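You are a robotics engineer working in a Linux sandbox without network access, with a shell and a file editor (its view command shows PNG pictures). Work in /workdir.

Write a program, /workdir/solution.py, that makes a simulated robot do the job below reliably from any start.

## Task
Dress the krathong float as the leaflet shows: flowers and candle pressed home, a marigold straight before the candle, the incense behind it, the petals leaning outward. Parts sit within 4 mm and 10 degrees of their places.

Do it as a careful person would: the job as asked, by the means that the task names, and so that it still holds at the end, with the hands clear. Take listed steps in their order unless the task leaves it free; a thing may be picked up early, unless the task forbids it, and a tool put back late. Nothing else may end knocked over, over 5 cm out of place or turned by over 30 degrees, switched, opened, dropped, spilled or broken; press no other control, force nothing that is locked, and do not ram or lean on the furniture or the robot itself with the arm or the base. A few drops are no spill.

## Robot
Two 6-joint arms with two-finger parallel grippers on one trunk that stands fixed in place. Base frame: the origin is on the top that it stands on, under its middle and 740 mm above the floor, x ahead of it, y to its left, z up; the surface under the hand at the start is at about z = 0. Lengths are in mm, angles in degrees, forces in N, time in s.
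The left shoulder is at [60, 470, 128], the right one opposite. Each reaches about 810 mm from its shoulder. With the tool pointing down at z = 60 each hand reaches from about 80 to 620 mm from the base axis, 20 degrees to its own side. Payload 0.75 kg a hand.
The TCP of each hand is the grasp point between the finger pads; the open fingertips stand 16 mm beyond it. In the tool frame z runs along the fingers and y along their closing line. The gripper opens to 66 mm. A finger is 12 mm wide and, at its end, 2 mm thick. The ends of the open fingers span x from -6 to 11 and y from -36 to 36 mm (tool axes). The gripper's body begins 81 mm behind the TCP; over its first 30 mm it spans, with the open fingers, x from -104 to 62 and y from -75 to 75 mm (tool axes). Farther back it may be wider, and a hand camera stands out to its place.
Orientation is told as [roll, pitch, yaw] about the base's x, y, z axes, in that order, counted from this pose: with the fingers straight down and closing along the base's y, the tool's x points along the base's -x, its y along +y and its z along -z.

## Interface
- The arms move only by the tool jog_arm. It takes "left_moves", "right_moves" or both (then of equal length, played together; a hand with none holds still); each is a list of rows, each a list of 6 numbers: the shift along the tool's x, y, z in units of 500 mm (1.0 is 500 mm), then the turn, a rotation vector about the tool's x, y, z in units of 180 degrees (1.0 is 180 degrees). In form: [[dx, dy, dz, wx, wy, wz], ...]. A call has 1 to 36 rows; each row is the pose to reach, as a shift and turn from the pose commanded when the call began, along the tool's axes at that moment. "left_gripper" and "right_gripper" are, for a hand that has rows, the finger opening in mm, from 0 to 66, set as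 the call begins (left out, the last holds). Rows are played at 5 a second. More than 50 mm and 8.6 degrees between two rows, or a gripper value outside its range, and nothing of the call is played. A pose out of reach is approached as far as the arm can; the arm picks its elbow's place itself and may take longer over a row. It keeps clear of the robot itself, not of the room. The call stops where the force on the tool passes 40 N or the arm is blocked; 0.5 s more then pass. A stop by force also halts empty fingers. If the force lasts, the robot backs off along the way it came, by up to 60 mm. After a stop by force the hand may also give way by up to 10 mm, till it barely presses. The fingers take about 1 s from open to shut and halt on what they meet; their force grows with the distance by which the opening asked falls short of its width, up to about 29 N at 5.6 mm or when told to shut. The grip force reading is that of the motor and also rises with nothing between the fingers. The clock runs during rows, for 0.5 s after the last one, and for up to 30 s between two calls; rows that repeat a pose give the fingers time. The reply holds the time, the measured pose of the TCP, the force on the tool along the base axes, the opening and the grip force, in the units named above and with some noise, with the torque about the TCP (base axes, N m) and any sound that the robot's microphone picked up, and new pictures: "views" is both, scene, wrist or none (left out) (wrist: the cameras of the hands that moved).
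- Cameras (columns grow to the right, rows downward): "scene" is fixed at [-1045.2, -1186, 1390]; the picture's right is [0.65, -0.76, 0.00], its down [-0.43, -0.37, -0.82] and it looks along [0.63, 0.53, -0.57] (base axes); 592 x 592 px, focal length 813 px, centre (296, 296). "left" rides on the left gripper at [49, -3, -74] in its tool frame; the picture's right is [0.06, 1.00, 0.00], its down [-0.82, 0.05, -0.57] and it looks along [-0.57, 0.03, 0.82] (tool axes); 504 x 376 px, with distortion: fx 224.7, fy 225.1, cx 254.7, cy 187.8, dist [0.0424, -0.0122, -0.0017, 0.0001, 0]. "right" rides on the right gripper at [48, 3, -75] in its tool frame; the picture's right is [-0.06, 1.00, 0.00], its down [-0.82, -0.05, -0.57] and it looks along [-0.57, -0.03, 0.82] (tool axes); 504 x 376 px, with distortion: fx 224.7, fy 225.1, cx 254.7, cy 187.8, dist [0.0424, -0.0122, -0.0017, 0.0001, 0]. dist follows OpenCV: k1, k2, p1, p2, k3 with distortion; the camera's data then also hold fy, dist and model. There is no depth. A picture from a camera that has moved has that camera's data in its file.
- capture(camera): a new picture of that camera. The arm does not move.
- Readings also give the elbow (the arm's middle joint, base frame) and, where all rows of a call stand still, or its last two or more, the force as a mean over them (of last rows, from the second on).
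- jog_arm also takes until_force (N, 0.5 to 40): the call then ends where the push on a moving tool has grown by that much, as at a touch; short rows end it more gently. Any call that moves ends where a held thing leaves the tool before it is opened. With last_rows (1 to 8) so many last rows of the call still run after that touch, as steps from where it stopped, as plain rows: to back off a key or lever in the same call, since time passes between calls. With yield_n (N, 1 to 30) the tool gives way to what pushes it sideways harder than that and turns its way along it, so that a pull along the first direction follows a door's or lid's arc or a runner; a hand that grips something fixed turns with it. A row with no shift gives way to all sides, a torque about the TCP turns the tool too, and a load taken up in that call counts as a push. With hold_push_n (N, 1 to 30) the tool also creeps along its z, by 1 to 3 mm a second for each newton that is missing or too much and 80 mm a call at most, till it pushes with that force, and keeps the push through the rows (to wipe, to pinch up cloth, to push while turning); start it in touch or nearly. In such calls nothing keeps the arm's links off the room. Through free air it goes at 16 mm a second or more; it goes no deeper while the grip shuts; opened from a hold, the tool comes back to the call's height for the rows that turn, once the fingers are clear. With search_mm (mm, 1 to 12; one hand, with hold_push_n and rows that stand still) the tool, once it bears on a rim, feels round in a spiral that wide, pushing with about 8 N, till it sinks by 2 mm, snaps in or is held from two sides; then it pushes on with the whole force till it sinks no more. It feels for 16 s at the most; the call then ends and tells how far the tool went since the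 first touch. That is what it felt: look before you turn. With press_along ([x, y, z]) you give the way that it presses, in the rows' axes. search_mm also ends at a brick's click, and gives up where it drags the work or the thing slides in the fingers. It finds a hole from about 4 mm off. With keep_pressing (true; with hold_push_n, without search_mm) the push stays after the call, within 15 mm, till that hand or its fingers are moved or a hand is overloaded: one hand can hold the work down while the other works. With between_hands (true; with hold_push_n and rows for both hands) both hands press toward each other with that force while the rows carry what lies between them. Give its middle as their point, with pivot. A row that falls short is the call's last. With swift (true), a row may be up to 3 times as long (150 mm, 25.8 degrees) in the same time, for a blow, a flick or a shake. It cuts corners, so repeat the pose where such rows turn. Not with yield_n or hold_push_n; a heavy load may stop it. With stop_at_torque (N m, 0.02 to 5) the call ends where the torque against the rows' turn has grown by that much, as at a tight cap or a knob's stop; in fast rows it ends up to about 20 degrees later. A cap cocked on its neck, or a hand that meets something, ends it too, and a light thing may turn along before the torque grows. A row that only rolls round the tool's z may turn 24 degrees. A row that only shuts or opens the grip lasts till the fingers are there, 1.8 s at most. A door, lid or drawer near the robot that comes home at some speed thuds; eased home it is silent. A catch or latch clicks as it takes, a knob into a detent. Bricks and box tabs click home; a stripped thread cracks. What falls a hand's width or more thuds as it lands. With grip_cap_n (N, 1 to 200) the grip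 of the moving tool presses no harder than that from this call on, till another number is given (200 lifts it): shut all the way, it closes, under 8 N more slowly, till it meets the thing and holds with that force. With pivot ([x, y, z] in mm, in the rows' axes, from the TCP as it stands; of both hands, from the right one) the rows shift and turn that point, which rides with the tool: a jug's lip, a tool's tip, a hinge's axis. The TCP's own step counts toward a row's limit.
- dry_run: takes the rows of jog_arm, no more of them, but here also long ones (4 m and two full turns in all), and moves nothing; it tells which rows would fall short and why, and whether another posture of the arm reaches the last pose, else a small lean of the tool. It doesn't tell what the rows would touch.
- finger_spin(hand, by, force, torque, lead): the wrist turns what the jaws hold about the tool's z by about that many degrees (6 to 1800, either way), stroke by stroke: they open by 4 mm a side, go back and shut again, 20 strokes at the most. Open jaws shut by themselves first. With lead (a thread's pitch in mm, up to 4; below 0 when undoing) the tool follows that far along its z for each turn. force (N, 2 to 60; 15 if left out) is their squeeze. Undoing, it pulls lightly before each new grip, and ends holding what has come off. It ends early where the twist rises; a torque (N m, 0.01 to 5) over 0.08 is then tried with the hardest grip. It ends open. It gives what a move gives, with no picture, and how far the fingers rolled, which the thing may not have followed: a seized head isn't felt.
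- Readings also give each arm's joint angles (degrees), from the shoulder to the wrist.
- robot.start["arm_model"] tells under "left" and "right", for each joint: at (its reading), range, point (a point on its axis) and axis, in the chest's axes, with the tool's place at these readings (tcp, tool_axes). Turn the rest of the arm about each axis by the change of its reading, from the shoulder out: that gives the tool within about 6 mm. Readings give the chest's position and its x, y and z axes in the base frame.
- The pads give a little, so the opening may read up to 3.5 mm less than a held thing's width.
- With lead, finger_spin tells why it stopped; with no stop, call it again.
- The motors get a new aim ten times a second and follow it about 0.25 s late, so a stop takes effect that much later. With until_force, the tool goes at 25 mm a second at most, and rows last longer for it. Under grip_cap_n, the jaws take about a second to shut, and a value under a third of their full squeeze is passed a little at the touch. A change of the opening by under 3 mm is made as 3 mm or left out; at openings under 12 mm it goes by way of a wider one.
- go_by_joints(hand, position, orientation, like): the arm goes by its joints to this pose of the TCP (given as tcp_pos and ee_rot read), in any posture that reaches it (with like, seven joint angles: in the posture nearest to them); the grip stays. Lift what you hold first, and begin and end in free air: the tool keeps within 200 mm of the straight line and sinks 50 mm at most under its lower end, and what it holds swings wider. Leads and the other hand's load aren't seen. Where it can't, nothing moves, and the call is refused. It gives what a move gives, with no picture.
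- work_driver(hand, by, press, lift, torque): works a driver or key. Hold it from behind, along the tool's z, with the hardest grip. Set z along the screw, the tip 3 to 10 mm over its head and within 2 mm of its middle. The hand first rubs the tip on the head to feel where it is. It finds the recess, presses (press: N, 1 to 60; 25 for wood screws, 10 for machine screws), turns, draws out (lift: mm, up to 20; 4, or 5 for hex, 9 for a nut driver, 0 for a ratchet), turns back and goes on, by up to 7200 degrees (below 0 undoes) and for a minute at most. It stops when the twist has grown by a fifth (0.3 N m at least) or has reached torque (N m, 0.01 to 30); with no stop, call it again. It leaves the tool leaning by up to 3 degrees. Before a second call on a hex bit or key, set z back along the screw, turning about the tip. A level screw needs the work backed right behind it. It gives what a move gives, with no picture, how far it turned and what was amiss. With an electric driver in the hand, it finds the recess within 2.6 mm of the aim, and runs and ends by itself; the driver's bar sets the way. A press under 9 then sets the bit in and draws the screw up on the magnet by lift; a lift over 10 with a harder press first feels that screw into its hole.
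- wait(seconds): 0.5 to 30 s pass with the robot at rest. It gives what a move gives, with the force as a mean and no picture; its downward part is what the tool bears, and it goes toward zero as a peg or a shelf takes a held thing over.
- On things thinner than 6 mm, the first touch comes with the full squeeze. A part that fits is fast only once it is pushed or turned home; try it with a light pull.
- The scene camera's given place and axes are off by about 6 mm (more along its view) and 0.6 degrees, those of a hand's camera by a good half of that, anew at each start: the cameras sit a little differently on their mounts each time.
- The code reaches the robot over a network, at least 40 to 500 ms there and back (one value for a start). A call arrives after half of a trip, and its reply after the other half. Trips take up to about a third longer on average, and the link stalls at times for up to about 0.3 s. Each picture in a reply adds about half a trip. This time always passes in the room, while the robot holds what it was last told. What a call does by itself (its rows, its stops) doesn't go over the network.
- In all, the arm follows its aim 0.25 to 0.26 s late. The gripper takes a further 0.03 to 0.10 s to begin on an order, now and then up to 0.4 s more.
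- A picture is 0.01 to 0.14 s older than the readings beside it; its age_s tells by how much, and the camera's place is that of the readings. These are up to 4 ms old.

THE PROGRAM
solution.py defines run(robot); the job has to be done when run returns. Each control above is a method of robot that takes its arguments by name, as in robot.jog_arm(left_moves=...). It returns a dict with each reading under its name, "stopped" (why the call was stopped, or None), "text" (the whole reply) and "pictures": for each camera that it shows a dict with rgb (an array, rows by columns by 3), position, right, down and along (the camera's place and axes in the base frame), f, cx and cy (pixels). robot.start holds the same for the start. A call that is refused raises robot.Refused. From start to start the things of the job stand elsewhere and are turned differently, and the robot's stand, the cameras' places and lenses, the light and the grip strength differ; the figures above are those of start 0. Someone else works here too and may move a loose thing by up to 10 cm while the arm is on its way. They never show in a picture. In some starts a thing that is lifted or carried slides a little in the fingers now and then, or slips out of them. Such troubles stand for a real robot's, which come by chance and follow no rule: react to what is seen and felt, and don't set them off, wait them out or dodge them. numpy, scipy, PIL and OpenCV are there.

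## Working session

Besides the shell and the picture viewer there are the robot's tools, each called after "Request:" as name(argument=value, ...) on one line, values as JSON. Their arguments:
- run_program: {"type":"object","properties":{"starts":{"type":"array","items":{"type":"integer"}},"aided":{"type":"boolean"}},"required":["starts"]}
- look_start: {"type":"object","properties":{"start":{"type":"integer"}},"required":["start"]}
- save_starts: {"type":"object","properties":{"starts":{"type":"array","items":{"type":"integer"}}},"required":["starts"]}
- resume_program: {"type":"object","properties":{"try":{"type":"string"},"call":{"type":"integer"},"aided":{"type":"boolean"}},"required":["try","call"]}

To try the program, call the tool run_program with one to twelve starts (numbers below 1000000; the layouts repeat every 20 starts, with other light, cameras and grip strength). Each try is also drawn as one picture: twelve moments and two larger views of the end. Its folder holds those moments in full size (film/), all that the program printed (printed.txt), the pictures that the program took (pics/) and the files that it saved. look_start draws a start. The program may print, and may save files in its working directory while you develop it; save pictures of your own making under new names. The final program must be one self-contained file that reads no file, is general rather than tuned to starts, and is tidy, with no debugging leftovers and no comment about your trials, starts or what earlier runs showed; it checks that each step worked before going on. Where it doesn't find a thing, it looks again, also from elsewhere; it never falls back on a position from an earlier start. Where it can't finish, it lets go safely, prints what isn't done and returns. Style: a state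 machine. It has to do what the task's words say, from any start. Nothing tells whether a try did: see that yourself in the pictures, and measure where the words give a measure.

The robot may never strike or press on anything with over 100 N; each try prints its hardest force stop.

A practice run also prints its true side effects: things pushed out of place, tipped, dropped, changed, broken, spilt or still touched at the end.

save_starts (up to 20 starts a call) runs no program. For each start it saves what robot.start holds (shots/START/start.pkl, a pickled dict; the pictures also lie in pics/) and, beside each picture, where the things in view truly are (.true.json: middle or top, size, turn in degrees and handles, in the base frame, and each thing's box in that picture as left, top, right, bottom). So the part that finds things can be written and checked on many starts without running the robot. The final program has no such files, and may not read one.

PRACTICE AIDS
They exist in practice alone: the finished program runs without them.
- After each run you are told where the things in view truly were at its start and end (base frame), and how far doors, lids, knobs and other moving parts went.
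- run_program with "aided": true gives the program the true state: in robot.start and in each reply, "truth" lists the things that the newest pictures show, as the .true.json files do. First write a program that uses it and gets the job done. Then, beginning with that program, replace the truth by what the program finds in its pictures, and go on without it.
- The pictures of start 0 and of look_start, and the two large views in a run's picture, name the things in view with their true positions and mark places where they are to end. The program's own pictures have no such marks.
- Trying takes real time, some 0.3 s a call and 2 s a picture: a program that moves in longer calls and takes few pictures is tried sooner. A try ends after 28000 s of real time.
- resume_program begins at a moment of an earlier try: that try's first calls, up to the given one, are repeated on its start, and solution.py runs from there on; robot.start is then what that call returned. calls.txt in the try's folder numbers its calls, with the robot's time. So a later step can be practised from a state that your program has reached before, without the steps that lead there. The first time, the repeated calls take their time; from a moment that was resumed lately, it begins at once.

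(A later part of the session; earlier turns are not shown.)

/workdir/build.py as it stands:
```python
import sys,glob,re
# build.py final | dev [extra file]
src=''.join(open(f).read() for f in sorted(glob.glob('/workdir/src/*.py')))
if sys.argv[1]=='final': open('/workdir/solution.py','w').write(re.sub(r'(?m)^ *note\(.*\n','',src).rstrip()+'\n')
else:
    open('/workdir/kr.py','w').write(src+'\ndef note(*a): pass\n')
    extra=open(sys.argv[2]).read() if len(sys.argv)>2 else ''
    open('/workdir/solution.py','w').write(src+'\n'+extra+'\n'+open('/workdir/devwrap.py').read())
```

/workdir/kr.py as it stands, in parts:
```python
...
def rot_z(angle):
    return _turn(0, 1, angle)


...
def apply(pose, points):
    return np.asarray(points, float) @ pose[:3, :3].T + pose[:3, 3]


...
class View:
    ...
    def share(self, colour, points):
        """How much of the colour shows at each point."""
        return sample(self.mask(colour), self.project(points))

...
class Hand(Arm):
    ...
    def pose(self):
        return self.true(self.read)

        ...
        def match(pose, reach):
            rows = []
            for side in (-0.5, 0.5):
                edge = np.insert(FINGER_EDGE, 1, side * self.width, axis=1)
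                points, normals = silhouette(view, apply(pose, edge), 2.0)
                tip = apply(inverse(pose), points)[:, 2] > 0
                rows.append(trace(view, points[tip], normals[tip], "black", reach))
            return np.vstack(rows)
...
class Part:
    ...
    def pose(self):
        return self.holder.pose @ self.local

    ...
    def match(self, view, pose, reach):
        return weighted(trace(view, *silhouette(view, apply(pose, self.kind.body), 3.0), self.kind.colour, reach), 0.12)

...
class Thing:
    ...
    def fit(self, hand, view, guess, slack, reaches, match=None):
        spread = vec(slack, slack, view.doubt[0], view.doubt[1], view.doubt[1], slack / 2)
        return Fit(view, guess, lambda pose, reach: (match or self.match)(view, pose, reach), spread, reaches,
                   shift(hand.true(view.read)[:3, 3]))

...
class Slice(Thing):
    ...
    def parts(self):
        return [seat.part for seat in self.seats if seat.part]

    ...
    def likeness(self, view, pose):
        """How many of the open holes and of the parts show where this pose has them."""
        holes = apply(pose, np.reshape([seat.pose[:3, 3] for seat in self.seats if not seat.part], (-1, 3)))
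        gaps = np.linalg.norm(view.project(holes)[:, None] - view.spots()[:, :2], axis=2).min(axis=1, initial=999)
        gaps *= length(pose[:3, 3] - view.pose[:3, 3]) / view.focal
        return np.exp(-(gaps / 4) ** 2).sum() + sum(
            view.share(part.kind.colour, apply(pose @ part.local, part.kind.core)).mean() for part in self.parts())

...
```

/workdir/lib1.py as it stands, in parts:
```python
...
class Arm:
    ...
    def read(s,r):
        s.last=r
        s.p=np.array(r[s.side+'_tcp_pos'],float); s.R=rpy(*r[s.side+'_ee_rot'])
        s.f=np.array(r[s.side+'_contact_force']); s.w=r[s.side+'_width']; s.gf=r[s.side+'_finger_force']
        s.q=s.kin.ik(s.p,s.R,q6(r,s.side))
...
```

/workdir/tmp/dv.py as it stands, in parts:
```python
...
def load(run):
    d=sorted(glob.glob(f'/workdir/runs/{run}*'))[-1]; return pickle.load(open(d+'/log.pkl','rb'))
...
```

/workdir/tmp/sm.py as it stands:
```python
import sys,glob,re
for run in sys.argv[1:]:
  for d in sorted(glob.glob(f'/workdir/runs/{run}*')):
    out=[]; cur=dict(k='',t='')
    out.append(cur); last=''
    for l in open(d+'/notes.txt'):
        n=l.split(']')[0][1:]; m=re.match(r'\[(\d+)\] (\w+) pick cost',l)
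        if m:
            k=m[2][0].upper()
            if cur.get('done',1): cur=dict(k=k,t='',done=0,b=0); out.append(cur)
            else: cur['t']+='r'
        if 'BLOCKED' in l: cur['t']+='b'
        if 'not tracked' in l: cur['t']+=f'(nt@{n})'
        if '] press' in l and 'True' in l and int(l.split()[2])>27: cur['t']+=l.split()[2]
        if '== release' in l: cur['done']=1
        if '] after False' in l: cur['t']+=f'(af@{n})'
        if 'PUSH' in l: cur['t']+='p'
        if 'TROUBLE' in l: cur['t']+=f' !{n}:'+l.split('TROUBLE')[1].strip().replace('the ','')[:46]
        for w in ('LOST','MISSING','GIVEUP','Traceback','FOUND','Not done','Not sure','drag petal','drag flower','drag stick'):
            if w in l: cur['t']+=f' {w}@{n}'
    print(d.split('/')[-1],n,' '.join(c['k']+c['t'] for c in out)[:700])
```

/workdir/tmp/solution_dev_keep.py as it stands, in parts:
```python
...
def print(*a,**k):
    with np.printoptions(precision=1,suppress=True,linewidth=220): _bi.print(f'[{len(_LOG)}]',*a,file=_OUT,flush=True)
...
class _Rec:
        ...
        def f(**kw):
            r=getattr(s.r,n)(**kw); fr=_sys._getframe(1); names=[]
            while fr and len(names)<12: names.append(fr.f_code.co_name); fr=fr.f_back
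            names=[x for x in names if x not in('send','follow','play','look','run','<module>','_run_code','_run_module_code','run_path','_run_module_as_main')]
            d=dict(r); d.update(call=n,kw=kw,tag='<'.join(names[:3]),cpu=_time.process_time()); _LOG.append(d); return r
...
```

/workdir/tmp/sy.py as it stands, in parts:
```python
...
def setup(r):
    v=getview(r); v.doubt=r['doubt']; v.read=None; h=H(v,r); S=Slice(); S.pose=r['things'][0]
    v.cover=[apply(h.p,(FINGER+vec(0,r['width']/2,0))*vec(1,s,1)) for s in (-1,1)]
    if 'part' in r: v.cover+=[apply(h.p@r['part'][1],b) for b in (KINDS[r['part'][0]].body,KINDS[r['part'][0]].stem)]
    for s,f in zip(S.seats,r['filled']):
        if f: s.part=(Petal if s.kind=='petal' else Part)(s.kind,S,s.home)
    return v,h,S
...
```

```bash
cd /workdir && python - <<'EOF'
import cv2,numpy as np
ims=[cv2.imread(f'runs/063_start702/pics/{n}_left.png') for n in (682,684,686,689)]
cv2.imwrite('tmp/o.png',np.vstack([np.hstack(ims[:2]),np.hstack(ims[2:])]))
EOF
cat tmp/x_rep.py; ls tmp/*.py | tr '\n' ' '
```

```text
SHUT=2.3; LEANS=2
def run(robot):
    L=_pk.load(open('/workdir/runs/052_start131/log.pkl','rb'))
    for i in range(556,569):
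        r=L[i]
        if r['call']=='capture': robot.wait(seconds=1.0); continue
        kw=dict(r['kw'])
        if 'left_gripper' in kw: kw['left_gripper']=SHUT
        o=robot.jog_arm(**kw); print(i+1,o['left_contact_force'],o['left_tcp_pos'],o['left_width'],o['left_finger_force'])
    a=Arm(robot,'left'); a.take(o); a.command=a.forward(a.solve(a.read)+vec(0.22,0.37,0.39,-0.36,-0.46,0.19))
    for k in range(6):
        a.lean_on(2.5); print(k,a.force,a.read[:3,3],a.width,a.reply['left_finger_force'])
tmp/af.py tmp/an1.py tmp/an2.py tmp/an3.py tmp/an4.py tmp/an_survey.py tmp/an_survey2.py tmp/an_survey3.py tmp/an_survey4.py tmp/an_survey5.py tmp/body.py tmp/cls.py tmp/cmds.py tmp/dv.py tmp/e1.py tmp/ed.py tmp/eg.py tmp/en.py tmp/exp_body.py tmp/exp_creep.py tmp/exp_crush.py tmp/exp_data.py tmp/exp_lie.py tmp/exp_pet.py tmp/exp_push.py tmp/exp_search.py tmp/exp_settle.py tmp/exp_show.py tmp/exp_survey.py tmp/fake.py tmp/final_v1.py tmp/fing.py tmp/fing2.py tmp/fing3.py tmp/fo.py tmp/grip.py tmp/hd.py tmp/ho.py tmp/hs1.py tmp/hs2.py tmp/hs3.py tmp/hs4.py tmp/hs5.py tmp/hs6.py tmp/hs7.py tmp/hs8.py tmp/hs_cache.py tmp/hs_eval.py tmp/ic.py tmp/ih.py tmp/ih2.py tmp/ih3.py tmp/inc.py tmp/inc2.py tmp/kr_old.py tmp/lay.py tmp/lint.py tmp/lm.py tmp/ly.py tmp/ly2.py tmp/mm.py tmp/mont.py tmp/ov.py tmp/p1.py tmp/p2.py tmp/p3.py tmp/p4.py tmp/p5.py tmp/p6.py tmp/pe.py tmp/pg.py tmp/ps.py tmp/pt.py tmp/pt2.py tmp/pt3.py tmp/pv.py tmp/pv2.py tmp/pz.py tmp/q1.py tmp/q2.py tmp/q3.py tmp/r14.py tmp/rackdim.py tmp/rad.py tmp/rc.py tmp/rc2.py tmp/rect.py tmp/rh.py tmp/rp.py tmp/rt.py tmp/rv.py tmp/sl.py tmp/slot.py tmp/sm.py tmp/solution_dev_keep.py tmp/st.py tmp/sy.py tmp/sy2.py tmp/sy3.py tmp/sy4.py tmp/sy5.py tmp/t1.py tmp/t2.py tmp/t3.py tmp/t4.py tmp/t5.py tmp/t6.py tmp/t7.py tmp/t8.py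 tmp/t9.py tmp/tipz.py tmp/tr.py tmp/x_edge.py tmp/x_lean.py tmp/x_miss.py tmp/x_rep.py tmp/x_stress.py 
```

View /workdir/tmp/o.png

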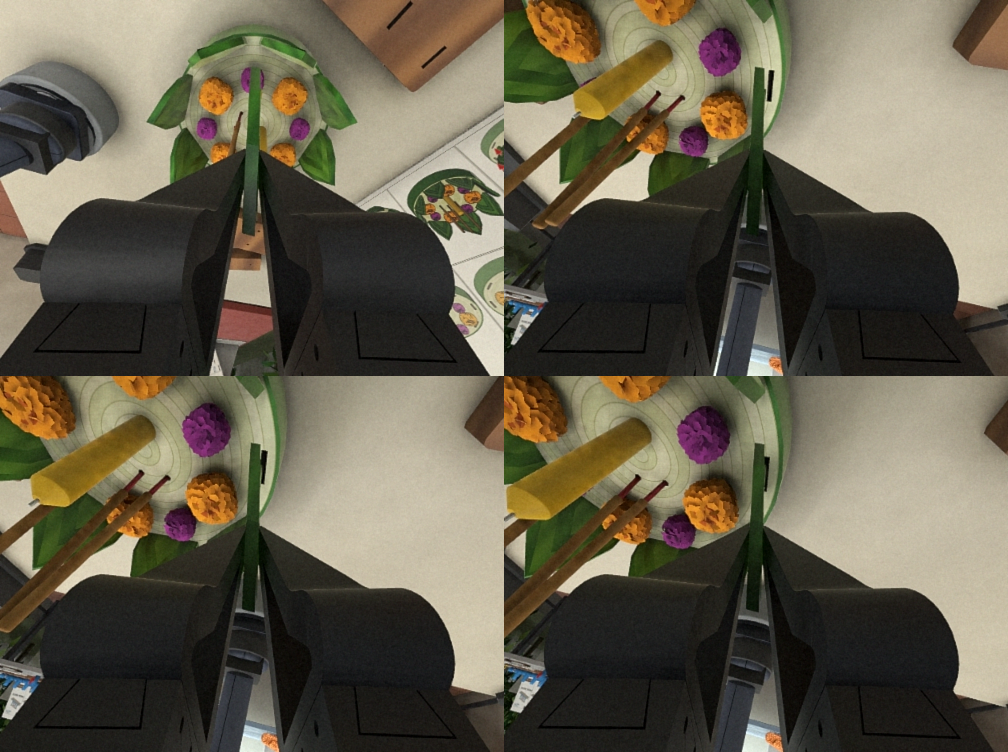

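```bash
cd /workdir && python build.py dev && cat src/c_vision.py
```

```text
# ---------------------------------------------------------------- pictures

def ramp(value, zero, one):
    return np.clip((value - zero) / (one - zero), 0.0, 1.0)


def sample(image, pixels):
    """The image's values at any array of pixel positions."""
    pixels = np.asarray(pixels, np.float32)
    count = pixels.size // 2
    grid = np.zeros((count // 64 + 1, 64, 2), np.float32)
    grid.reshape(-1, 2)[:count] = pixels.reshape(-1, 2)
    values = cv2.remap(image, grid, None, cv2.INTER_LINEAR).reshape((-1,) + image.shape[2:])
    return values[:count].reshape(pixels.shape[:-1] + image.shape[2:])


class View:
    """An undistorted picture, its colours relative to the table's, and the camera's pose."""

    def __init__(self, picture, pose, white):
        self.pose, self.focal = pose, picture["f"]
        self.centre = vec(picture["cx"], picture["cy"]) - 0.5
        lens = np.array([[self.focal, 0, self.centre[0]], [0, picture["fy"], self.centre[1]], [0, 0, 1]])
        self.matrix = lens.copy()
        self.matrix[1, 1] = self.focal
        self.size = vec(*picture["rgb"].shape[1::-1])
        maps = cv2.initUndistortRectifyMap(lens, np.asarray(picture["dist"], float), None, self.matrix,
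                                           picture["rgb"].shape[1::-1], cv2.CV_32FC1)
        self.raw = cv2.remap(picture["rgb"].astype(np.float32), *maps, cv2.INTER_LINEAR)
        self.cover = []     # bodies close before the camera: the fingers and what they hold
        self.paint(white)

    def paint(self, white):
        self.rgb = self.raw / np.float32(white)
        self.masks, self.marks = {}, None
        red, green, blue = np.moveaxis(cv2.GaussianBlur(self.rgb, (0, 0), 0.7) + 0.015, 2, 0)
        self.bright = np.maximum(np.maximum(red, green), blue)
        self.red, self.blue = np.log(red / green), np.log(blue / green)

    def mask(self, colour):
        """How surely each pixel has this colour, from 0 to 1."""
        if colour not in self.masks:
            self.masks[colour] = np.minimum.reduce(COLOURS[colour](self)).astype(np.float32)
        return self.masks[colour]

    def project(self, points):
        local = apply(inverse(self.pose), points)
        return local[..., :2] / np.maximum(local[..., 2:], 1.0) * self.focal + self.centre

    def shows(self, pixels, border=4):
        return ((pixels > border) & (pixels < self.size - 1 - border)).all(axis=-1)

    def share(self, colour, points):
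        """How much of the colour shows at each point."""
        return sample(self.mask(colour), self.project(points))

    def free_of(self, bodies):
        """A mask of what neither these convex bodies nor the hand hide."""
        free = 1 - cv2.morphologyEx(self.mask("black"), cv2.MORPH_OPEN, np.ones((15, 15), np.uint8))
        for body in self.cover + bodies:
            pixels = self.project(body)
            if np.abs(pixels).max() < 5000:
                cv2.fillConvexPoly(free, cv2.convexHull(np.round(pixels).astype(np.int32)), 0.0)
        return cv2.erode(free, np.ones((5, 5), np.uint8))

    def in_sight(self, points, free):
        pixels = self.project(points)
        return self.shows(pixels, 10) & (sample(free, pixels) > 0.5)

    def spots(self):
        """Centres and areas of small dark marks on a lighter ground."""
        if self.marks is not None:
            return self.marks
        grey = self.rgb[..., :2].mean(axis=2)
        ground = cv2.morphologyEx(grey, cv2.MORPH_CLOSE, np.ones((15, 15), np.uint8))
        dark = (grey < 0.6 * ground).astype(np.uint8)
        faint = (grey < 0.82 * ground) & (cv2.dilate(dark, np.ones((11, 11), np.uint8)) == 0)
        count, labels, boxes, _ = cv2.connectedComponentsWithStats(dark | faint)
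        found = []
        for label, (x, y, width, height, area) in enumerate(boxes[1:count], 1):
            if not (2 < area < 1200 and self.shows(vec(x, y)) and self.shows(vec(x + width, y + height))):
                continue
            window = np.s_[y - 3:y + height + 3, x - 3:x + width + 3]
            core = (labels[window] == label).astype(np.uint8)
            near = cv2.dilate(core, np.ones((5, 5), np.uint8)) > 0
            around = grey[window][(cv2.dilate(core, np.ones((7, 7), np.uint8)) > 0) & ~near]
            level = np.median(around) + 1e-3
            weight = ramp(grey[window], 0.85 * level, 0.15 * level) * near
            if level > 0.25 and np.percentile(around, 5) > 0.55 * level and weight.sum() > 0.08 * area:
                rows, columns = np.mgrid[window]
                found.append([(weight * columns).sum() / weight.sum(), (weight * rows).sum() / weight.sum(),
                              weight.sum()])
        self.marks = np.array(found).reshape(-1, 3)
        return self.marks


COLOURS = {
    "black": lambda v: [ramp(v.bright, 0.62, 0.48), ramp(np.abs(v.red), 0.42, 0.28),
                        ramp(np.abs(v.blue), 0.55, 0.4)],
    "cloth": lambda v: [ramp(v.bright, 0.5, 0.65), ramp(np.abs(v.red), 0.16, 0.08), ramp(np.abs(v.blue), 0.2, 0.1)],
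    "cream": lambda v: [ramp(v.bright, 0.85, 1.1), ramp(v.red, -0.01, -0.035), ramp(v.blue, 0.09, 0.03)],
    "pale": lambda v: [ramp(v.rgb[..., 0], 0.4, 0.55), ramp(v.red, -0.22, -0.12), ramp(v.red, 0.14, 0.06)],
    "wood": lambda v: [ramp(v.red, 0.1, 0.24), ramp(v.blue, 0.0, -0.08), ramp(v.blue, -0.85, -0.65)],
    "orange": lambda v: [ramp(v.red, 0.3, 0.4), ramp(v.blue, -0.55, -0.85)],
    "yellow": lambda v: [ramp(v.red, 0.45, 0.35), ramp(v.red, 0.0, 0.1), ramp(v.blue, -0.5, -0.8)],
    "purple": lambda v: [ramp(v.red, 0.2, 0.4), ramp(v.blue, 0.2, 0.5)],
    "red": lambda v: [ramp(v.red, 0.5, 0.9), ramp(v.blue, 0.5, 0.3), ramp(v.blue, -0.45, -0.25)],
    "green": lambda v: [ramp(v.red, -0.02, -0.18), ramp(v.blue + v.red, -0.35, -0.55)],
    "other": lambda v: [1 - v.mask("green")],
}


def silhouette(view, corners, spacing=4.0):
    """Points along the outline of a convex body, with the outward normals in the picture."""
    pixels = view.project(corners)
    order = cv2.convexHull(pixels.astype(np.float32), returnPoints=False).ravel()
    sides = pixels[np.roll(order, -1)] - pixels[order]
    spans = np.linalg.norm(sides, axis=1) + 1e-9
    ends = np.cumsum(spans)
    along = np.linspace(0, ends[-1], int(np.clip(ends[-1] / spacing, 12, 400)), endpoint=False) + 0.5
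    side = np.minimum(np.searchsorted(ends, along), len(order) - 1)
    part = (1 - (ends[side] - along) / spans[side])[:, None]
    points = corners[order[side]] * (1 - part) + corners[np.roll(order, -1)[side]] * part
    return points, sides[side][:, ::-1] * vec(1, -1) / spans[side, None]


def trace(view, points, normals, colour, reach, ground=None):
    """Where the colour ends across an expected outline: rows of point, normal and found pixel."""
    shown = view.shows(view.project(points))
    points, normals, pixels = points[shown], normals[shown], view.project(points[shown])
    steps = np.arange(-reach - 3.0, reach + 3.1, 0.5)
    lines = pixels[:, None] + normals[:, None] * steps[:, None]
    inside = sample(view.mask(colour), lines) > 0.5
    ends = inside[:, 6:-7] & ~inside[:, 7:-6] & inside[:, 3:-10] & ~inside[:, 11:-2]
    at = np.where(ends, np.abs(steps[6:-7] + 0.25), np.inf).argmin(axis=1)
    rows = np.arange(len(points))
    window = lines[rows[:, None], at[:, None] + np.arange(14)]
    colours = sample(view.rgb, window)
    inner, outer = colours[:, 1:4].mean(axis=1), colours[:, -4:-1].mean(axis=1)
    contrast = ((inner - outer) ** 2).sum(axis=1) + 1e-9
    filled = np.einsum("nkc,nc->nk", colours[:, 3:11] - outer[:, None], inner - outer) / contrast[:, None]
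    found = window[:, 3] + normals * (0.5 * np.clip(filled, 0, 1).sum(axis=1, keepdims=True) - 0.25)
    beyond = window[:, -1]
    free = sample(view.mask(ground), beyond) > 0.5 if ground else sample(view.mask("black"), beyond) < 0.5
    good = ends[rows, at] & free & view.shows(found, 10) & (contrast > 0.002)
    return np.c_[points, normals, found, np.ones(len(points))][good]


def trace_shade(view, points, normals, reach, hues):
    """Like trace, where pale ground meets a darker mark whose red lies between two bounds."""
    steps = np.arange(-reach - 3.0, reach + 3.1, 0.5)
    lines = view.project(points)[:, None] + normals[:, None] * steps[:, None]
    level, hue = sample(view.rgb[..., 0].copy(), lines), sample(view.red, lines)[:, 9:-3]
    fall = level[:, :-4] - level[:, 4:]
    before, here, after = fall[:, 3:-5], fall[:, 4:-4], fall[:, 5:-3]
    edges = ((here >= before) & (here > after) & (level[:, 8:-4] < 0.78 * level[:, 1:-11])
             & (sample(view.mask("pale"), lines)[:, 1:-11] > 0.5) & (hue > hues[0]) & (hue < hues[1]))
    at = (np.arange(len(points)), np.where(edges, np.abs(steps[6:-6]), np.inf).argmin(axis=1))
    finer = 0.25 * (after[at] - before[at]) / np.maximum(2 * here[at] - before[at] - after[at], 1e-6)
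    found = lines[:, 6:-6][at] + normals * finer[:, None]
    return np.c_[points, normals, found, np.ones(len(points))][edges[at]]


def trace_rise(view, points, normal, reach):
    """Like trace, where the picture gets brighter most steeply along one direction."""
    steps = np.arange(-reach - 2.0, reach + 2.1, 0.5)
    pixels = view.project(points)
    level = sample(view.rgb[..., 0] + view.rgb[..., 2], pixels[:, None] + normal * steps[:, None])
    rise = np.maximum(level[:, 4:] - level[:, :-4], 0)
    share = (rise / (level[:, 4:] + level[:, :-4] + 0.1))[:, 1:-1]
    weights = rise ** 2 * (np.abs(np.arange(rise.shape[1]) - 1 - share.argmax(axis=1)[:, None]) <= 4) + 1e-12
    found = pixels + normal * (weights @ steps[2:-2] / weights.sum(axis=1))[:, None]
    return np.c_[points, np.tile(normal, (len(points), 1)), found, np.ones(len(points))][share.max(axis=1) > 0.08]


def colour_steps(view, pixel, along, before, beyond):
    """Where the colour changes abruptly along a direction: pairs of distance from a pixel and strength."""
    steps = np.arange(-before - 2.5, beyond + 2.6, 0.5)
    band = pixel + steps[:, None, None] * along + np.arange(-2.5, 3)[:, None] * along[::-1] * vec(1, -1)
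    colours = cv2.GaussianBlur(sample(view.rgb, band).mean(axis=1), (1, 7), 1.0)
    change = np.linalg.norm(colours[4:] - colours[:-4], axis=1)
    strength = 10 * change / (np.linalg.norm(colours[2:-2], axis=1) + 0.15)
    found = []
    for k in range(3, len(change) - 3):
        if strength[k] > 0.5 and change[k - 3:k + 4].argmax() == 3:
            finer = 0.25 * (change[k + 1] - change[k - 1]) / (2 * change[k] - change[k - 1] - change[k + 1])
            found.append((steps[k + 2] + finer, strength[k]))
    return found


def trace_pin(view, pose, start, radius, channels):
    """Follow a thin pin from this far above its point to where it ends; return that pixel."""
    point, shaft = view.project(apply(pose, [[0, 0, 0], [0, 0, start]]))
    span, along = length(point - shaft), unit(point - shaft)
    across = along[::-1] * vec(1, -1)
    steps, sides = np.arange(0, span + 36, 0.5), np.arange(-20, 20.1, 0.5)
    pixels = shaft + steps[:, None, None] * along + sides[:, None] * across
    strip = cv2.GaussianBlur(sample(view.rgb, pixels) @ np.float32(channels), (0, 0), 1.0)
    gap = int(2 * radius * view.focal / length(pose[:3, 3] - view.pose[:3, 3])) + 5
    beside = np.stack([np.roll(strip, gap, axis=1), np.roll(strip, -gap, axis=1)])
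    ridge, step_up = strip - beside.max(axis=0), strip - beside.min(axis=0)
    lines = np.array([first + slope * steps for first in np.arange(-6, 6.1, 0.25)
                      for slope in np.arange(-0.16, 0.17, 0.02)])
    cells = np.stack(np.broadcast_arrays(2 * (lines - sides[0]), 2 * steps), -1)
    on_shaft = steps < max(0.8 * span, 6)
    best = np.maximum(sample(ridge, cells[:, on_shaft]), 0).sum(axis=1).argmax()
    if np.percentile(sample(ridge, cells[best, on_shaft]), 70) < 0.12:
        return None
    heights = sample(step_up, cells[best])
    level = np.median(heights[on_shaft])
    end = int((heights < 0.5 * level).argmax())
    at_hole = end >= 10 and sum(channels) < 0 and heights[end - 8:end].max() > 1.45 * level
    if end < 10 or at_hole or not view.shows(pixels[end, 40], 12):
        return None
    return shaft + (steps[end] - 0.25) * along + lines[best, end - 6] * across


def weighted(rows, weight):
    rows[:, 7] = weight
    return rows


def pin_down(points, pixels, weight):
    """Rows like those of trace for points that were found in both directions."""
    return np.vstack([np.c_[points, np.tile(normal, (len(points), 1)), pixels, np.full(len(points), weight)]
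                      for normal in np.eye(2)])


class Fit:
    """A body's pose, moved from a guess until its features lie where the picture shows them.

    match(pose, reach) gives the rows of trace; spread tells how far the guess may be off
    (a shift along and a turn about the axes of frame).
    """

    def __init__(self, view, guess, match, spread, reaches, frame):
        self.change, self.pose = np.zeros(6), guess
        prior = np.diag(1 / np.square(spread))
        for reach in reaches:
            self.rows = rows = match(self.pose, reach)
            body = apply(inverse(self.pose), rows[:, :3])
            for softness in (reach, reach / 2, reach / 4, reach / 4):
                points = apply(self.pose, body)
                pixels = view.project(points)
                self.misses = ((rows[:, 5:7] - pixels) * rows[:, 3:5]).sum(axis=1)
                slant = -((pixels - view.centre) * rows[:, 3:5]).sum(axis=1)
                depth = apply(inverse(view.pose), points)[:, 2:]
                push = np.c_[rows[:, 3:5] * view.focal, slant] / depth @ view.pose[:3, :3].T @ frame[:3, :3]
                lever = apply(inverse(frame), points) - self.change[:3]
                slopes = np.c_[push, np.radians(np.cross(lever, push))]
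                weights = rows[:, 7] / (1 + (self.misses / max(softness, 0.6)) ** 2)
                self.information = slopes.T @ (slopes * weights[:, None]) + prior
                self.change += np.linalg.solve(self.information,
                                               slopes.T @ (weights * self.misses) - prior @ self.change)
                self.pose = frame @ shift(self.change[:3]) @ rot(self.change[3:]) @ inverse(frame) @ guess
        self.count = int((np.abs(self.misses) < 1.2).sum())
        self.doubt = np.sqrt(np.diag(np.linalg.inv(self.information)))
```

Request:
run_program(starts=[702], aided=true)

```text
start 702: the program ran to its end; ended at 1000 s after 624 calls; force stops 0; side effects: none; picture: runs/064_start702/film.png
truly, at the start (base frame, mm): banana trunk slice middle [270.0, 68.0, 18.0], turned 80.0 degrees; folded leaf petal middle [181.0, 343.0, 50.0], turned -101.0 degrees; folded leaf petal middle [165.0, 254.0, 50.0], turned -101.0 degrees; folded leaf petal middle [239.0, 332.0, 50.0], turned -101.0 degrees; folded leaf petal middle [222.0, 243.0, 50.0], turned -101.0 degrees; folded leaf petal middle [296.0, 321.0, 50.0], turned -101.0 degrees; folded leaf petal middle [279.0, 233.0, 50.0], turned -101.0 degrees; folded leaf petal middle [353.0, 311.0, 50.0], turned -101.0 degrees; folded leaf petal middle [336.0, 222.0, 50.0], turned -101.0 degrees; incense stick middle [259.0, -296.0, 74.0], turned -67.0 degrees; incense stick middle [305.0, -277.0, 74.0], turned -67.0 degrees; incense stick middle [351.0, -257.0, 74.0], turned -67.0 degrees; marigold flower middle [258.0, -122.0, 28.0], turned -89.0 degrees; globe amaranth flower middle [259.0, -177.0, 27.0], turned -89.0 degrees; marigold flower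 middle [313.0, -121.0, 28.0], turned -89.0 degrees; globe amaranth flower middle [314.0, -176.0, 27.0], turned -89.0 degrees
truly, at the end (base frame, mm): banana trunk slice middle [210.0, 87.0, 18.0], turned 70.0 degrees; folded leaf petal middle [309.0, 462.0, 3.0], turned 159.0 degrees; folded leaf petal middle [273.0, 28.0, 60.0], turned 47.0 degrees; folded leaf petal middle [150.0, 24.0, 60.0], turned -43.0 degrees; folded leaf petal middle [124.0, 84.0, 60.0], turned -88.0 degrees; folded leaf petal middle [146.0, 147.0, 60.0], turned -133.0 degrees; folded leaf petal middle [297.0, 90.0, 60.0], turned 92.0 degrees; folded leaf petal middle [207.0, 174.0, 60.0], turned -178.0 degrees; folded leaf petal middle [269.0, 151.0, 60.0], turned 137.0 degrees; incense stick middle [194.0, 77.0, 84.0], turned 101.0 degrees; incense stick middle [189.0, 92.0, 84.0], turned 59.0 degrees; incense stick middle [203.0, 106.0, 84.0], turned 14.0 degrees; marigold flower middle [228.0, 137.0, 38.0], turned 173.0 degrees; globe amaranth flower middle [232.0, 39.0, 37.0], turned 132.0 degrees; marigold flower middle [160.0, 106.0, 38.0], turned 79.0 degrees; globe amaranth flower middle [258.0, 109.0, 37.0], turned 118.0 degrees
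[624] Not done: 1 x petal not set in the slice.
[624] Gave up: the slice is not where it was.
```

```bash
cd /workdir/tmp && python sm.py 064; grep -n "" ../runs/064_start702/notes.txt | awk -F'[][]' '$2>=533 && $2<=556' | cut -d: -f2- | cut -c1-170; cat dv.py | head -60; cat sy2.py
```

```text
064_start702 624  M31 M M M A A A A C I I Ib P P P P P P P P !541:slice is not where it was False !552:slice is not where it was False !563:slice is not where it was False !574:slice is not where it was False !585:slice is not where it was False !596:slice is not where it was False !607:slice is not where it was False !618:slice is not where it was False GIVEUP@618 LOST@622 Not done@624
[533] == carry
[533] place cost 0.14 seat 16 [-69.   42.   52.7  -9.8  99.7 107.8]
[536] agree 168.5 23 23 0 0 0.88
[536] slice [202.6  83.6] 69.1 trim [ 0.2  0.  -0. ] n 278 doubt [0.89, 0.68, 1.06, 0.49, 0.56, 0.45]
[536] in hand [-0.1  0.1  1.7 -0.9  0.1  0.1] slide 0.02 31 31 [-0.2  0.2 -0.4]
[536] off [-0.6 -0.  26.9] turn [ 0.8  1.6 -0.5]
[536] == align
[538] agree 161.0 24 24 0 0 1.21
[538] slice [202.5  83.7] 69.1 trim [ 0.3  0.  -0. ] n 270 doubt [0.66, 0.38, 0.65, 0.26, 0.27, 0.46]
[538] in hand [-0.1 -0.6  1.3 -0.2  0.3  0.2] slide 0.03 30 30 [-0.1 -0.1]
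[538] off [ 0.6  0.7 13.8] turn [ 0.4 -0.7  0.2]
[539] creep [ 0.5 -0.2 -0.3] left over [-0.2 -0.1  0.2]
[540] creep [ 0.5 -0.  -0.2] left over [-0.3  0.4 -0.7]
[541] agree 131.0 23 23 0 0 1.59
[541] agree 131.5 23 23 0 0 1.6
[541] TROUBLE the slice is not where it was False
[541] == recover
[545] agree 67.0 2 2 0 0 0.0
[545] slice [203.6  83.8] 69.2 trim [ 0.2 -0.   0.1] n 131 doubt [1.95, 1.92, 1.81, 0.57, 0.58, 1.02]
[545] == carry
[545] place cost 0.1 seat 16 [-68.9  41.5  53.7  -9.8  98.8 107.9]
[547] agree 152.5 23 23 0 0 1.0
[547] slice [202.3  83.5] 69.1 trim [ 0.1  0.1 -0. ] n 255 doubt [0.97, 0.75, 1.12, 0.5, 0.56, 0.5]
[547] in hand [-0.1 -0.6  1.6 -0.1  0.   0.1] slide 0.03 30 30 [-0.1 -0.1]
[547] off [ 0.6 -1.9 31.9] turn [-0.2  0.2 -0.3]
[547] == align
[549] agree 146.5 23 23 0 0 1.22
[549] slice [202.3  83.6] 69.2 trim [ 0.2  0.1 -0. ] n 251 doubt [0.68, 0.4, 0.65, 0.26, 0.27, 0.47]
[549] in hand [-0.1 -0.6  1.2 -0.3  0.3  0.2] slide 0.03 30 30 [-0.  -0.1]
[549] off [ 1.3 -0.2 14.3] turn [ 0.4 -0.1  0. ]
[550] creep [ 0.6 -0.3 -0.1] left over [-1.1  0.5 -2.2]
[551] creep [ 0.8 -0.2 -0.1] left over [-0.1  0.5 -0.8]
[552] agree 141.5 22 22 0 0 1.62
[552] agree 143.5 22 22 0 0 1.62
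[552] TROUBLE the slice is not where it was False
[552] == recover
[556] agree 73.0 2 2 0 0 0.0
[556] slice [203.3  83.6] 69.2 trim [0.  0.  0.2] n 143 doubt [1.94, 1.91, 1.8, 0.57, 0.58, 0.99]
[556] == carry
[556] place cost 0.1 seat 16 [-69.   41.5  53.7  -9.7  98.9 107.9]
import sys,pickle,glob,numpy as np
sys.path.insert(0,'/workdir')
from kr import *
np.set_printoptions(precision=1,suppress=True,linewidth=220)
def load(run):
    d=sorted(glob.glob(f'/workdir/runs/{run}*'))[-1]; return pickle.load(open(d+'/log.pkl','rb'))
def getview(r):
    p=list(r['pictures'].values())[0]; v=View(p,r['view'].copy(),r['white']); return v
def topdown(v,F,hx,hy,sc=2.5):
    a,b=np.meshgrid(np.arange(-hx,hx,1/sc),np.arange(hy,-hy,-1/sc)); X=apply(F,np.stack([a,b,0*a],-1))
    return np.clip(cv2.remap(v.raw,v.project(X).astype(np.float32),None,cv2.INTER_CUBIC),0,255).astype(np.uint8)[...,::-1].copy()
def show(v,pts=(),sc=2,col=(0,255,255),crop=None,gamma=1):
    im=cv2.resize((255*np.clip(v.raw/255,0,1)**gamma).astype(np.uint8)[...,::-1].copy(),None,fx=sc,fy=sc,interpolation=cv2.INTER_CUBIC)
    for P,c in pts:
        for p in np.reshape(P,(-1,2)):
            if np.abs(p).max()<5000: cv2.circle(im,tuple(np.round(((p+.5)*sc-.5)*16).astype(int).tolist()),12,c,-1,cv2.LINE_AA,4)
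    im=im[::-1,::-1]
    if crop: im=im[int(crop[1]*sc):int(crop[3]*sc),int(crop[0]*sc):int(crop[2]*sc)]
    return im.copy()
def montage(ims,cols,name='/workdir/tmp/a.jpg'):
    h=max(i.shape[0] for i in ims); w=max(i.shape[1] for i in ims)
    M=np.zeros((h*((len(ims)+cols-1)//cols),w*cols,3),np.uint8)
    for k,i in enumerate(ims): M[k//cols*h:k//cols*h+i.shape[0],k%cols*w:k%cols*w+i.shape[1]]=i
    cv2.imwrite(name,M); print(M.shape)
def wrap(a): return (a+180.)%360.-180.
# sy2.py RUN step: perturb the prior of the slice and count wrong accepts
from sy import *
import importlib
rng=np.random.default_rng(0)
class H2(H):
    trim=np.zeros(6)
    def level(s,view,pose): return flat(pose[0,3],pose[1,3],heading(pose[:,0]))
def score(f): return float((f.rows[:,7]*(np.abs(f.misses)<1.3)).sum())
tot=[]
for d in sorted(glob.glob(f'/workdir/runs/{sys.argv[1]}*')):
    L=pickle.load(open(d+'/log.pkl','rb')); T={int(m[1]):[float(x) for x in (m[2]+' '+m[3]).split()] for m in re.finditer(r'(?m)^\[(\d+)\] slice \[(.*?)\] (\S+)',open(d+'/notes.txt').read())}; out=[]
    for n in sorted(T)[::int(sys.argv[2])]:
        r=L[n-1]; t=[t for t in r.get('truth',[]) if 'slice' in t['name']]
        if 'view' not in r or r['things'][0] is None or not t or n<60: continue
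        if abs(wrap(T[n][2]-t[0]['yaw']))>3: continue
        for dy,dp in ((0,0),(9,6),(18,18),(35,8),(10,80)):
            v,h,S=setup(r); h.__class__=H2; a=rng.uniform(0,6.3)
            S.pose=flat(T[n][0]+dp*np.cos(a),T[n][1]+dp*np.sin(a),T[n][2]+dy*rng.choice([-1,1]))
            ok=S.track(h,v); e=wrap(heading(S.pose[:,0])-T[n][2]); tot.append((dy,ok,abs(e),'look_at' in r['tag']))
            if ok and abs(e)>2.5: out.append(f'{n}({sum(r["filled"])}):{dy}>{e:.0f}')
    print(d.split('/')[-1],' '.join(out)[:300],flush=True)
A=np.array(tot,float)
for dy in (0,9,18,35,10):
    B=A[A[:,0]==dy]; k=B[:,1]>0; print(dy,len(B),'refused',int((~k).sum()),'of good views',int((~k&(B[:,3]>0)).sum()),int(B[:,3].sum()),'off>1',int((B[k,2]>1).sum()),'off>2.5',int((B[k,2]>2.5).sum()),'off>20',int((B[k,2]>20).sum()))
```

```bash
cd /workdir/tmp && cat sy.py | head -30; python - <<'EOF'
import glob,re,numpy as np
v=[]
for d in sorted(glob.glob('/workdir/runs/05[12]*')+glob.glob('/workdir/runs/062*')):
    ls=open(d+'/notes.txt').read().splitlines()
    for a,b in zip(ls,ls[1:]):
        m=re.match(r'\[(\d+)\] agree (\S+) (\d+) (\d+) (\d+) (\d+) (\S+)$',a)
        if m: v.append((float(m[7]),float(m[2]),int(m[3]),int(m[4]),int(m[5]),int(m[6]),'] slice' in b,d[-12:],int(m[1])))
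ok=[x for x in v if x[6]]
t=np.array([x[0] for x in ok]); print(len(ok),np.percentile(t,[50,90,99,99.9,100]))
print('top',[(x[0],x[7],x[8]) for x in sorted(ok,reverse=True)[:14]])
s=np.array([x[1] for x in ok]); print('support',np.percentile(s,[0,0.1,1,10]))
print('rim',sorted((round(x[2]/max(x[3],1),2),x[2],x[3]) for x in ok)[:8])
print('rejected'); 
for x in v:
    if not x[6]: print(x)
EOF
```

```text
# sy.py RUN : per view with slice tracked, the head inlier ratio and what a yaw multi-start finds
from dv import *
import re,glob
class H:
    def __init__(s,v,r): s.p=v.pose@inverse(r['mount'])
    def true(s,read): return s.p
def setup(r):
    v=getview(r); v.doubt=r['doubt']; v.read=None; h=H(v,r); S=Slice(); S.pose=r['things'][0]
    v.cover=[apply(h.p,(FINGER+vec(0,r['width']/2,0))*vec(1,s,1)) for s in (-1,1)]
    if 'part' in r: v.cover+=[apply(h.p@r['part'][1],b) for b in (KINDS[r['part'][0]].body,KINDS[r['part'][0]].stem)]
    for s,f in zip(S.seats,r['filled']):
        if f: s.part=(Petal if s.kind=='petal' else Part)(s.kind,S,s.home)
    return v,h,S
def ratio(f):
    k=f.rows[:,7]==HEAD_WEIGHT; return int((np.abs(f.misses[k])<1.3).sum()),int(k.sum())
if __name__=='__main__':
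  for d in sorted(glob.glob(f'/workdir/runs/{sys.argv[1]}*')):
    L=pickle.load(open(d+'/log.pkl','rb')); ns=sorted({int(m[1]) for m in re.finditer(r'(?m)^\[(\d+)\] slice ',open(d+'/notes.txt').read())}); out=[]; rs=[]
    for n in ns:
        r=L[n-1]
        if 'view' not in r or r['things'][0] is None or sum(r['filled'])<4: continue
        v,h,S=setup(r); f=S.fit(h,v,S.pose,3.0,(6,3,2)); a,b=ratio(f)
        if not S.agrees(v,f): continue
        rs.append(a/max(b,1))
        if a<0.55*b: out.append(f'{n}:{a}/{b}')
    print(d.split('/')[-1],len(rs),np.percentile(rs,[1,5,25,50]).round(2).tolist(),' '.join(out),flush=True)
3892 [0.      0.      0.61    1.13109 1.18   ]
top [(1.18, '051_start136', 548), (1.17, '052_start143', 551), (1.15, '062_start150', 539), (1.14, '062_start142', 542), (1.13, '062_start179', 550), (1.11, '052_start130', 456), (1.09, '051_start122', 452), (1.03, '052_start156', 582), (1.01, '051_start159', 520), (1.01, '051_start136', 545), (0.99, '051_start159', 533), (0.99, '051_start136', 543), (0.97, '062_start150', 536), (0.97, '052_start156', 577)]
support [ 68.      76.2275  97.5    139.05  ]
rim [(0.0, 0, 0), (0.0, 0, 0), (0.0, 0, 0), (0.0, 0, 0), (0.0, 0, 0), (0.0, 0, 0), (0.0, 0, 0), (0.0, 0, 0)]
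rejected
(0.86, 32.0, 1, 68, 16, 8, False, '052_start128', 51)
(0.86, 32.0, 0, 69, 16, 8, False, '052_start128', 51)
(0.0, 38.0, 3, 81, 20, 12, False, '052_start132', 28)
(0.08, 51.0, 4, 77, 20, 9, False, '052_start132', 28)
(0.0, 40.0, 1, 71, 15, 7, False, '052_start132', 51)
(0.0, 36.0, 1, 70, 15, 7, False, '052_start132', 51)
(3.66, 303.0, 67, 68, 18, 2, False, '062_start144', 51)
(0.0, 49.0, 3, 65, 15, 9, False, '062_start144', 51)
(0.0, 53.0, 3, 61, 20, 11, False, '062_start145', 34)
(0.0, 181.5, 0, 2, 3, 0, False, '062_start145', 103)
(0.0, 51.0, 1, 44, 20, 6, False, '062_start148', 34)
(0.0, 49.0, 0, 44, 20, 5, False, '062_start148', 34)
(0.49, 35.0, 1, 68, 15, 9, False, '062_start148', 53)
(0.81, 19.0, 0, 62, 11, 10, False, '062_start179', 44)
(0.0, 25.0, 0, 64, 12, 8, False, '062_start179', 44)
(0.0, 33.0, 3, 71, 17, 11, False, '062_start179', 58)
(0.37, 14.0, 1, 47, 5, 2, False, '062_start179', 425)
(0.58, 15.5, 1, 48, 5, 3, False, '062_start179', 425)
```

```bash
cd /workdir/tmp && cat > lk.py <<'EOF'
from sy import *
for a in sys.argv[1:]:
    run,n=a.split(':'); r=load(run)[int(n)-1]; v,h,S=setup(r); f=S.fit(h,v,S.pose,3.0,(6,3,2)); print(a,'white',r['white'])
    for yaw in (0,90,180,270):
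        p=f.pose@rot_z(yaw)
        print(yaw,round(S.likeness(v,p),2),' '.join(f"{q.kind.name[0]}{v.share(q.kind.colour,apply(p@q.local,q.kind.core)).mean():.1f}" for q in S.parts()))
EOF
python lk.py 064:541 051_start136:548 052_start130:456
```

```text
064:541 white [178.3 170.7 148.7]
0 7.29 m0.9 a0.0 m0.7 a1.0 m1.0 a1.0 m0.2 a0.0 c1.0 i0.0 i0.1 i0.1 p0.2 p0.6 p0.3 p0.1 p0.1 p0.0 p0.0
90 8.89 m0.7 a1.0 m1.0 a1.0 m0.2 a0.0 m0.9 a0.0 c0.9 i0.5 i0.6 i0.1 p0.3 p0.1 p0.7 p0.1 p0.0 p0.2 p0.6
180 7.03 m1.0 a1.0 m0.2 a0.0 m0.9 a0.0 m0.7 a1.0 c0.1 i0.3 i0.0 i0.0 p0.7 p0.1 p0.0 p0.0 p0.6 p0.3 p0.1
270 7.29 m0.2 a0.0 m0.9 a0.0 m0.7 a1.0 m1.0 a1.0 c0.1 i0.0 i0.0 i0.0 p0.0 p0.0 p0.2 p0.6 p0.1 p0.7 p0.1
051_start136:548 white [182.5 180.9 156.8]
0 6.72 m0.5 a0.3 m0.9 a0.8 m0.4 a0.0 m0.6 a1.0 c1.0 i0.2 i0.3 i0.0 p0.0 p0.0 p0.1 p0.3 p0.0 p0.0 p0.1
90 6.11 m0.9 a0.8 m0.4 a0.0 m0.6 a1.0 m0.5 a0.3 c0.0 i0.0 i0.0 i0.0 p0.1 p0.3 p0.0 p0.0 p0.9 p0.1 p0.0
180 6.03 m0.4 a0.0 m0.6 a1.0 m0.5 a0.3 m0.9 a0.8 c0.1 i0.0 i0.0 i0.0 p0.0 p0.0 p0.9 p0.1 p0.0 p0.0 p0.3
270 7.88 m0.6 a1.0 m0.5 a0.3 m0.9 a0.8 m0.4 a0.0 c1.0 i0.2 i0.4 i0.3 p0.9 p0.1 p0.0 p0.0 p0.1 p0.3 p0.0
052_start130:456 white [193.1 180.7 155.8]
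0 7.41 m0.5 a0.4 m0.9 a0.5 m0.7 a0.2 m0.8 a1.0 c1.0 i0.2 i0.2 i0.1 p0.0 p0.0 p0.1
90 5.03 m0.9 a0.5 m0.7 a0.2 m0.8 a1.0 m0.5 a0.4 c0.0 i0.0 i0.0 i0.0 p0.0 p0.0 p0.0
180 5.03 m0.7 a0.2 m0.8 a1.0 m0.5 a0.4 m0.9 a0.5 c0.0 i0.0 i0.1 i0.0 p0.0 p0.0 p0.0
270 8.52 m0.8 a1.0 m0.5 a0.4 m0.9 a0.5 m0.7 a0.2 c1.0 i0.0 i0.4 i0.3 p0.9 p0.1 p0.0
```

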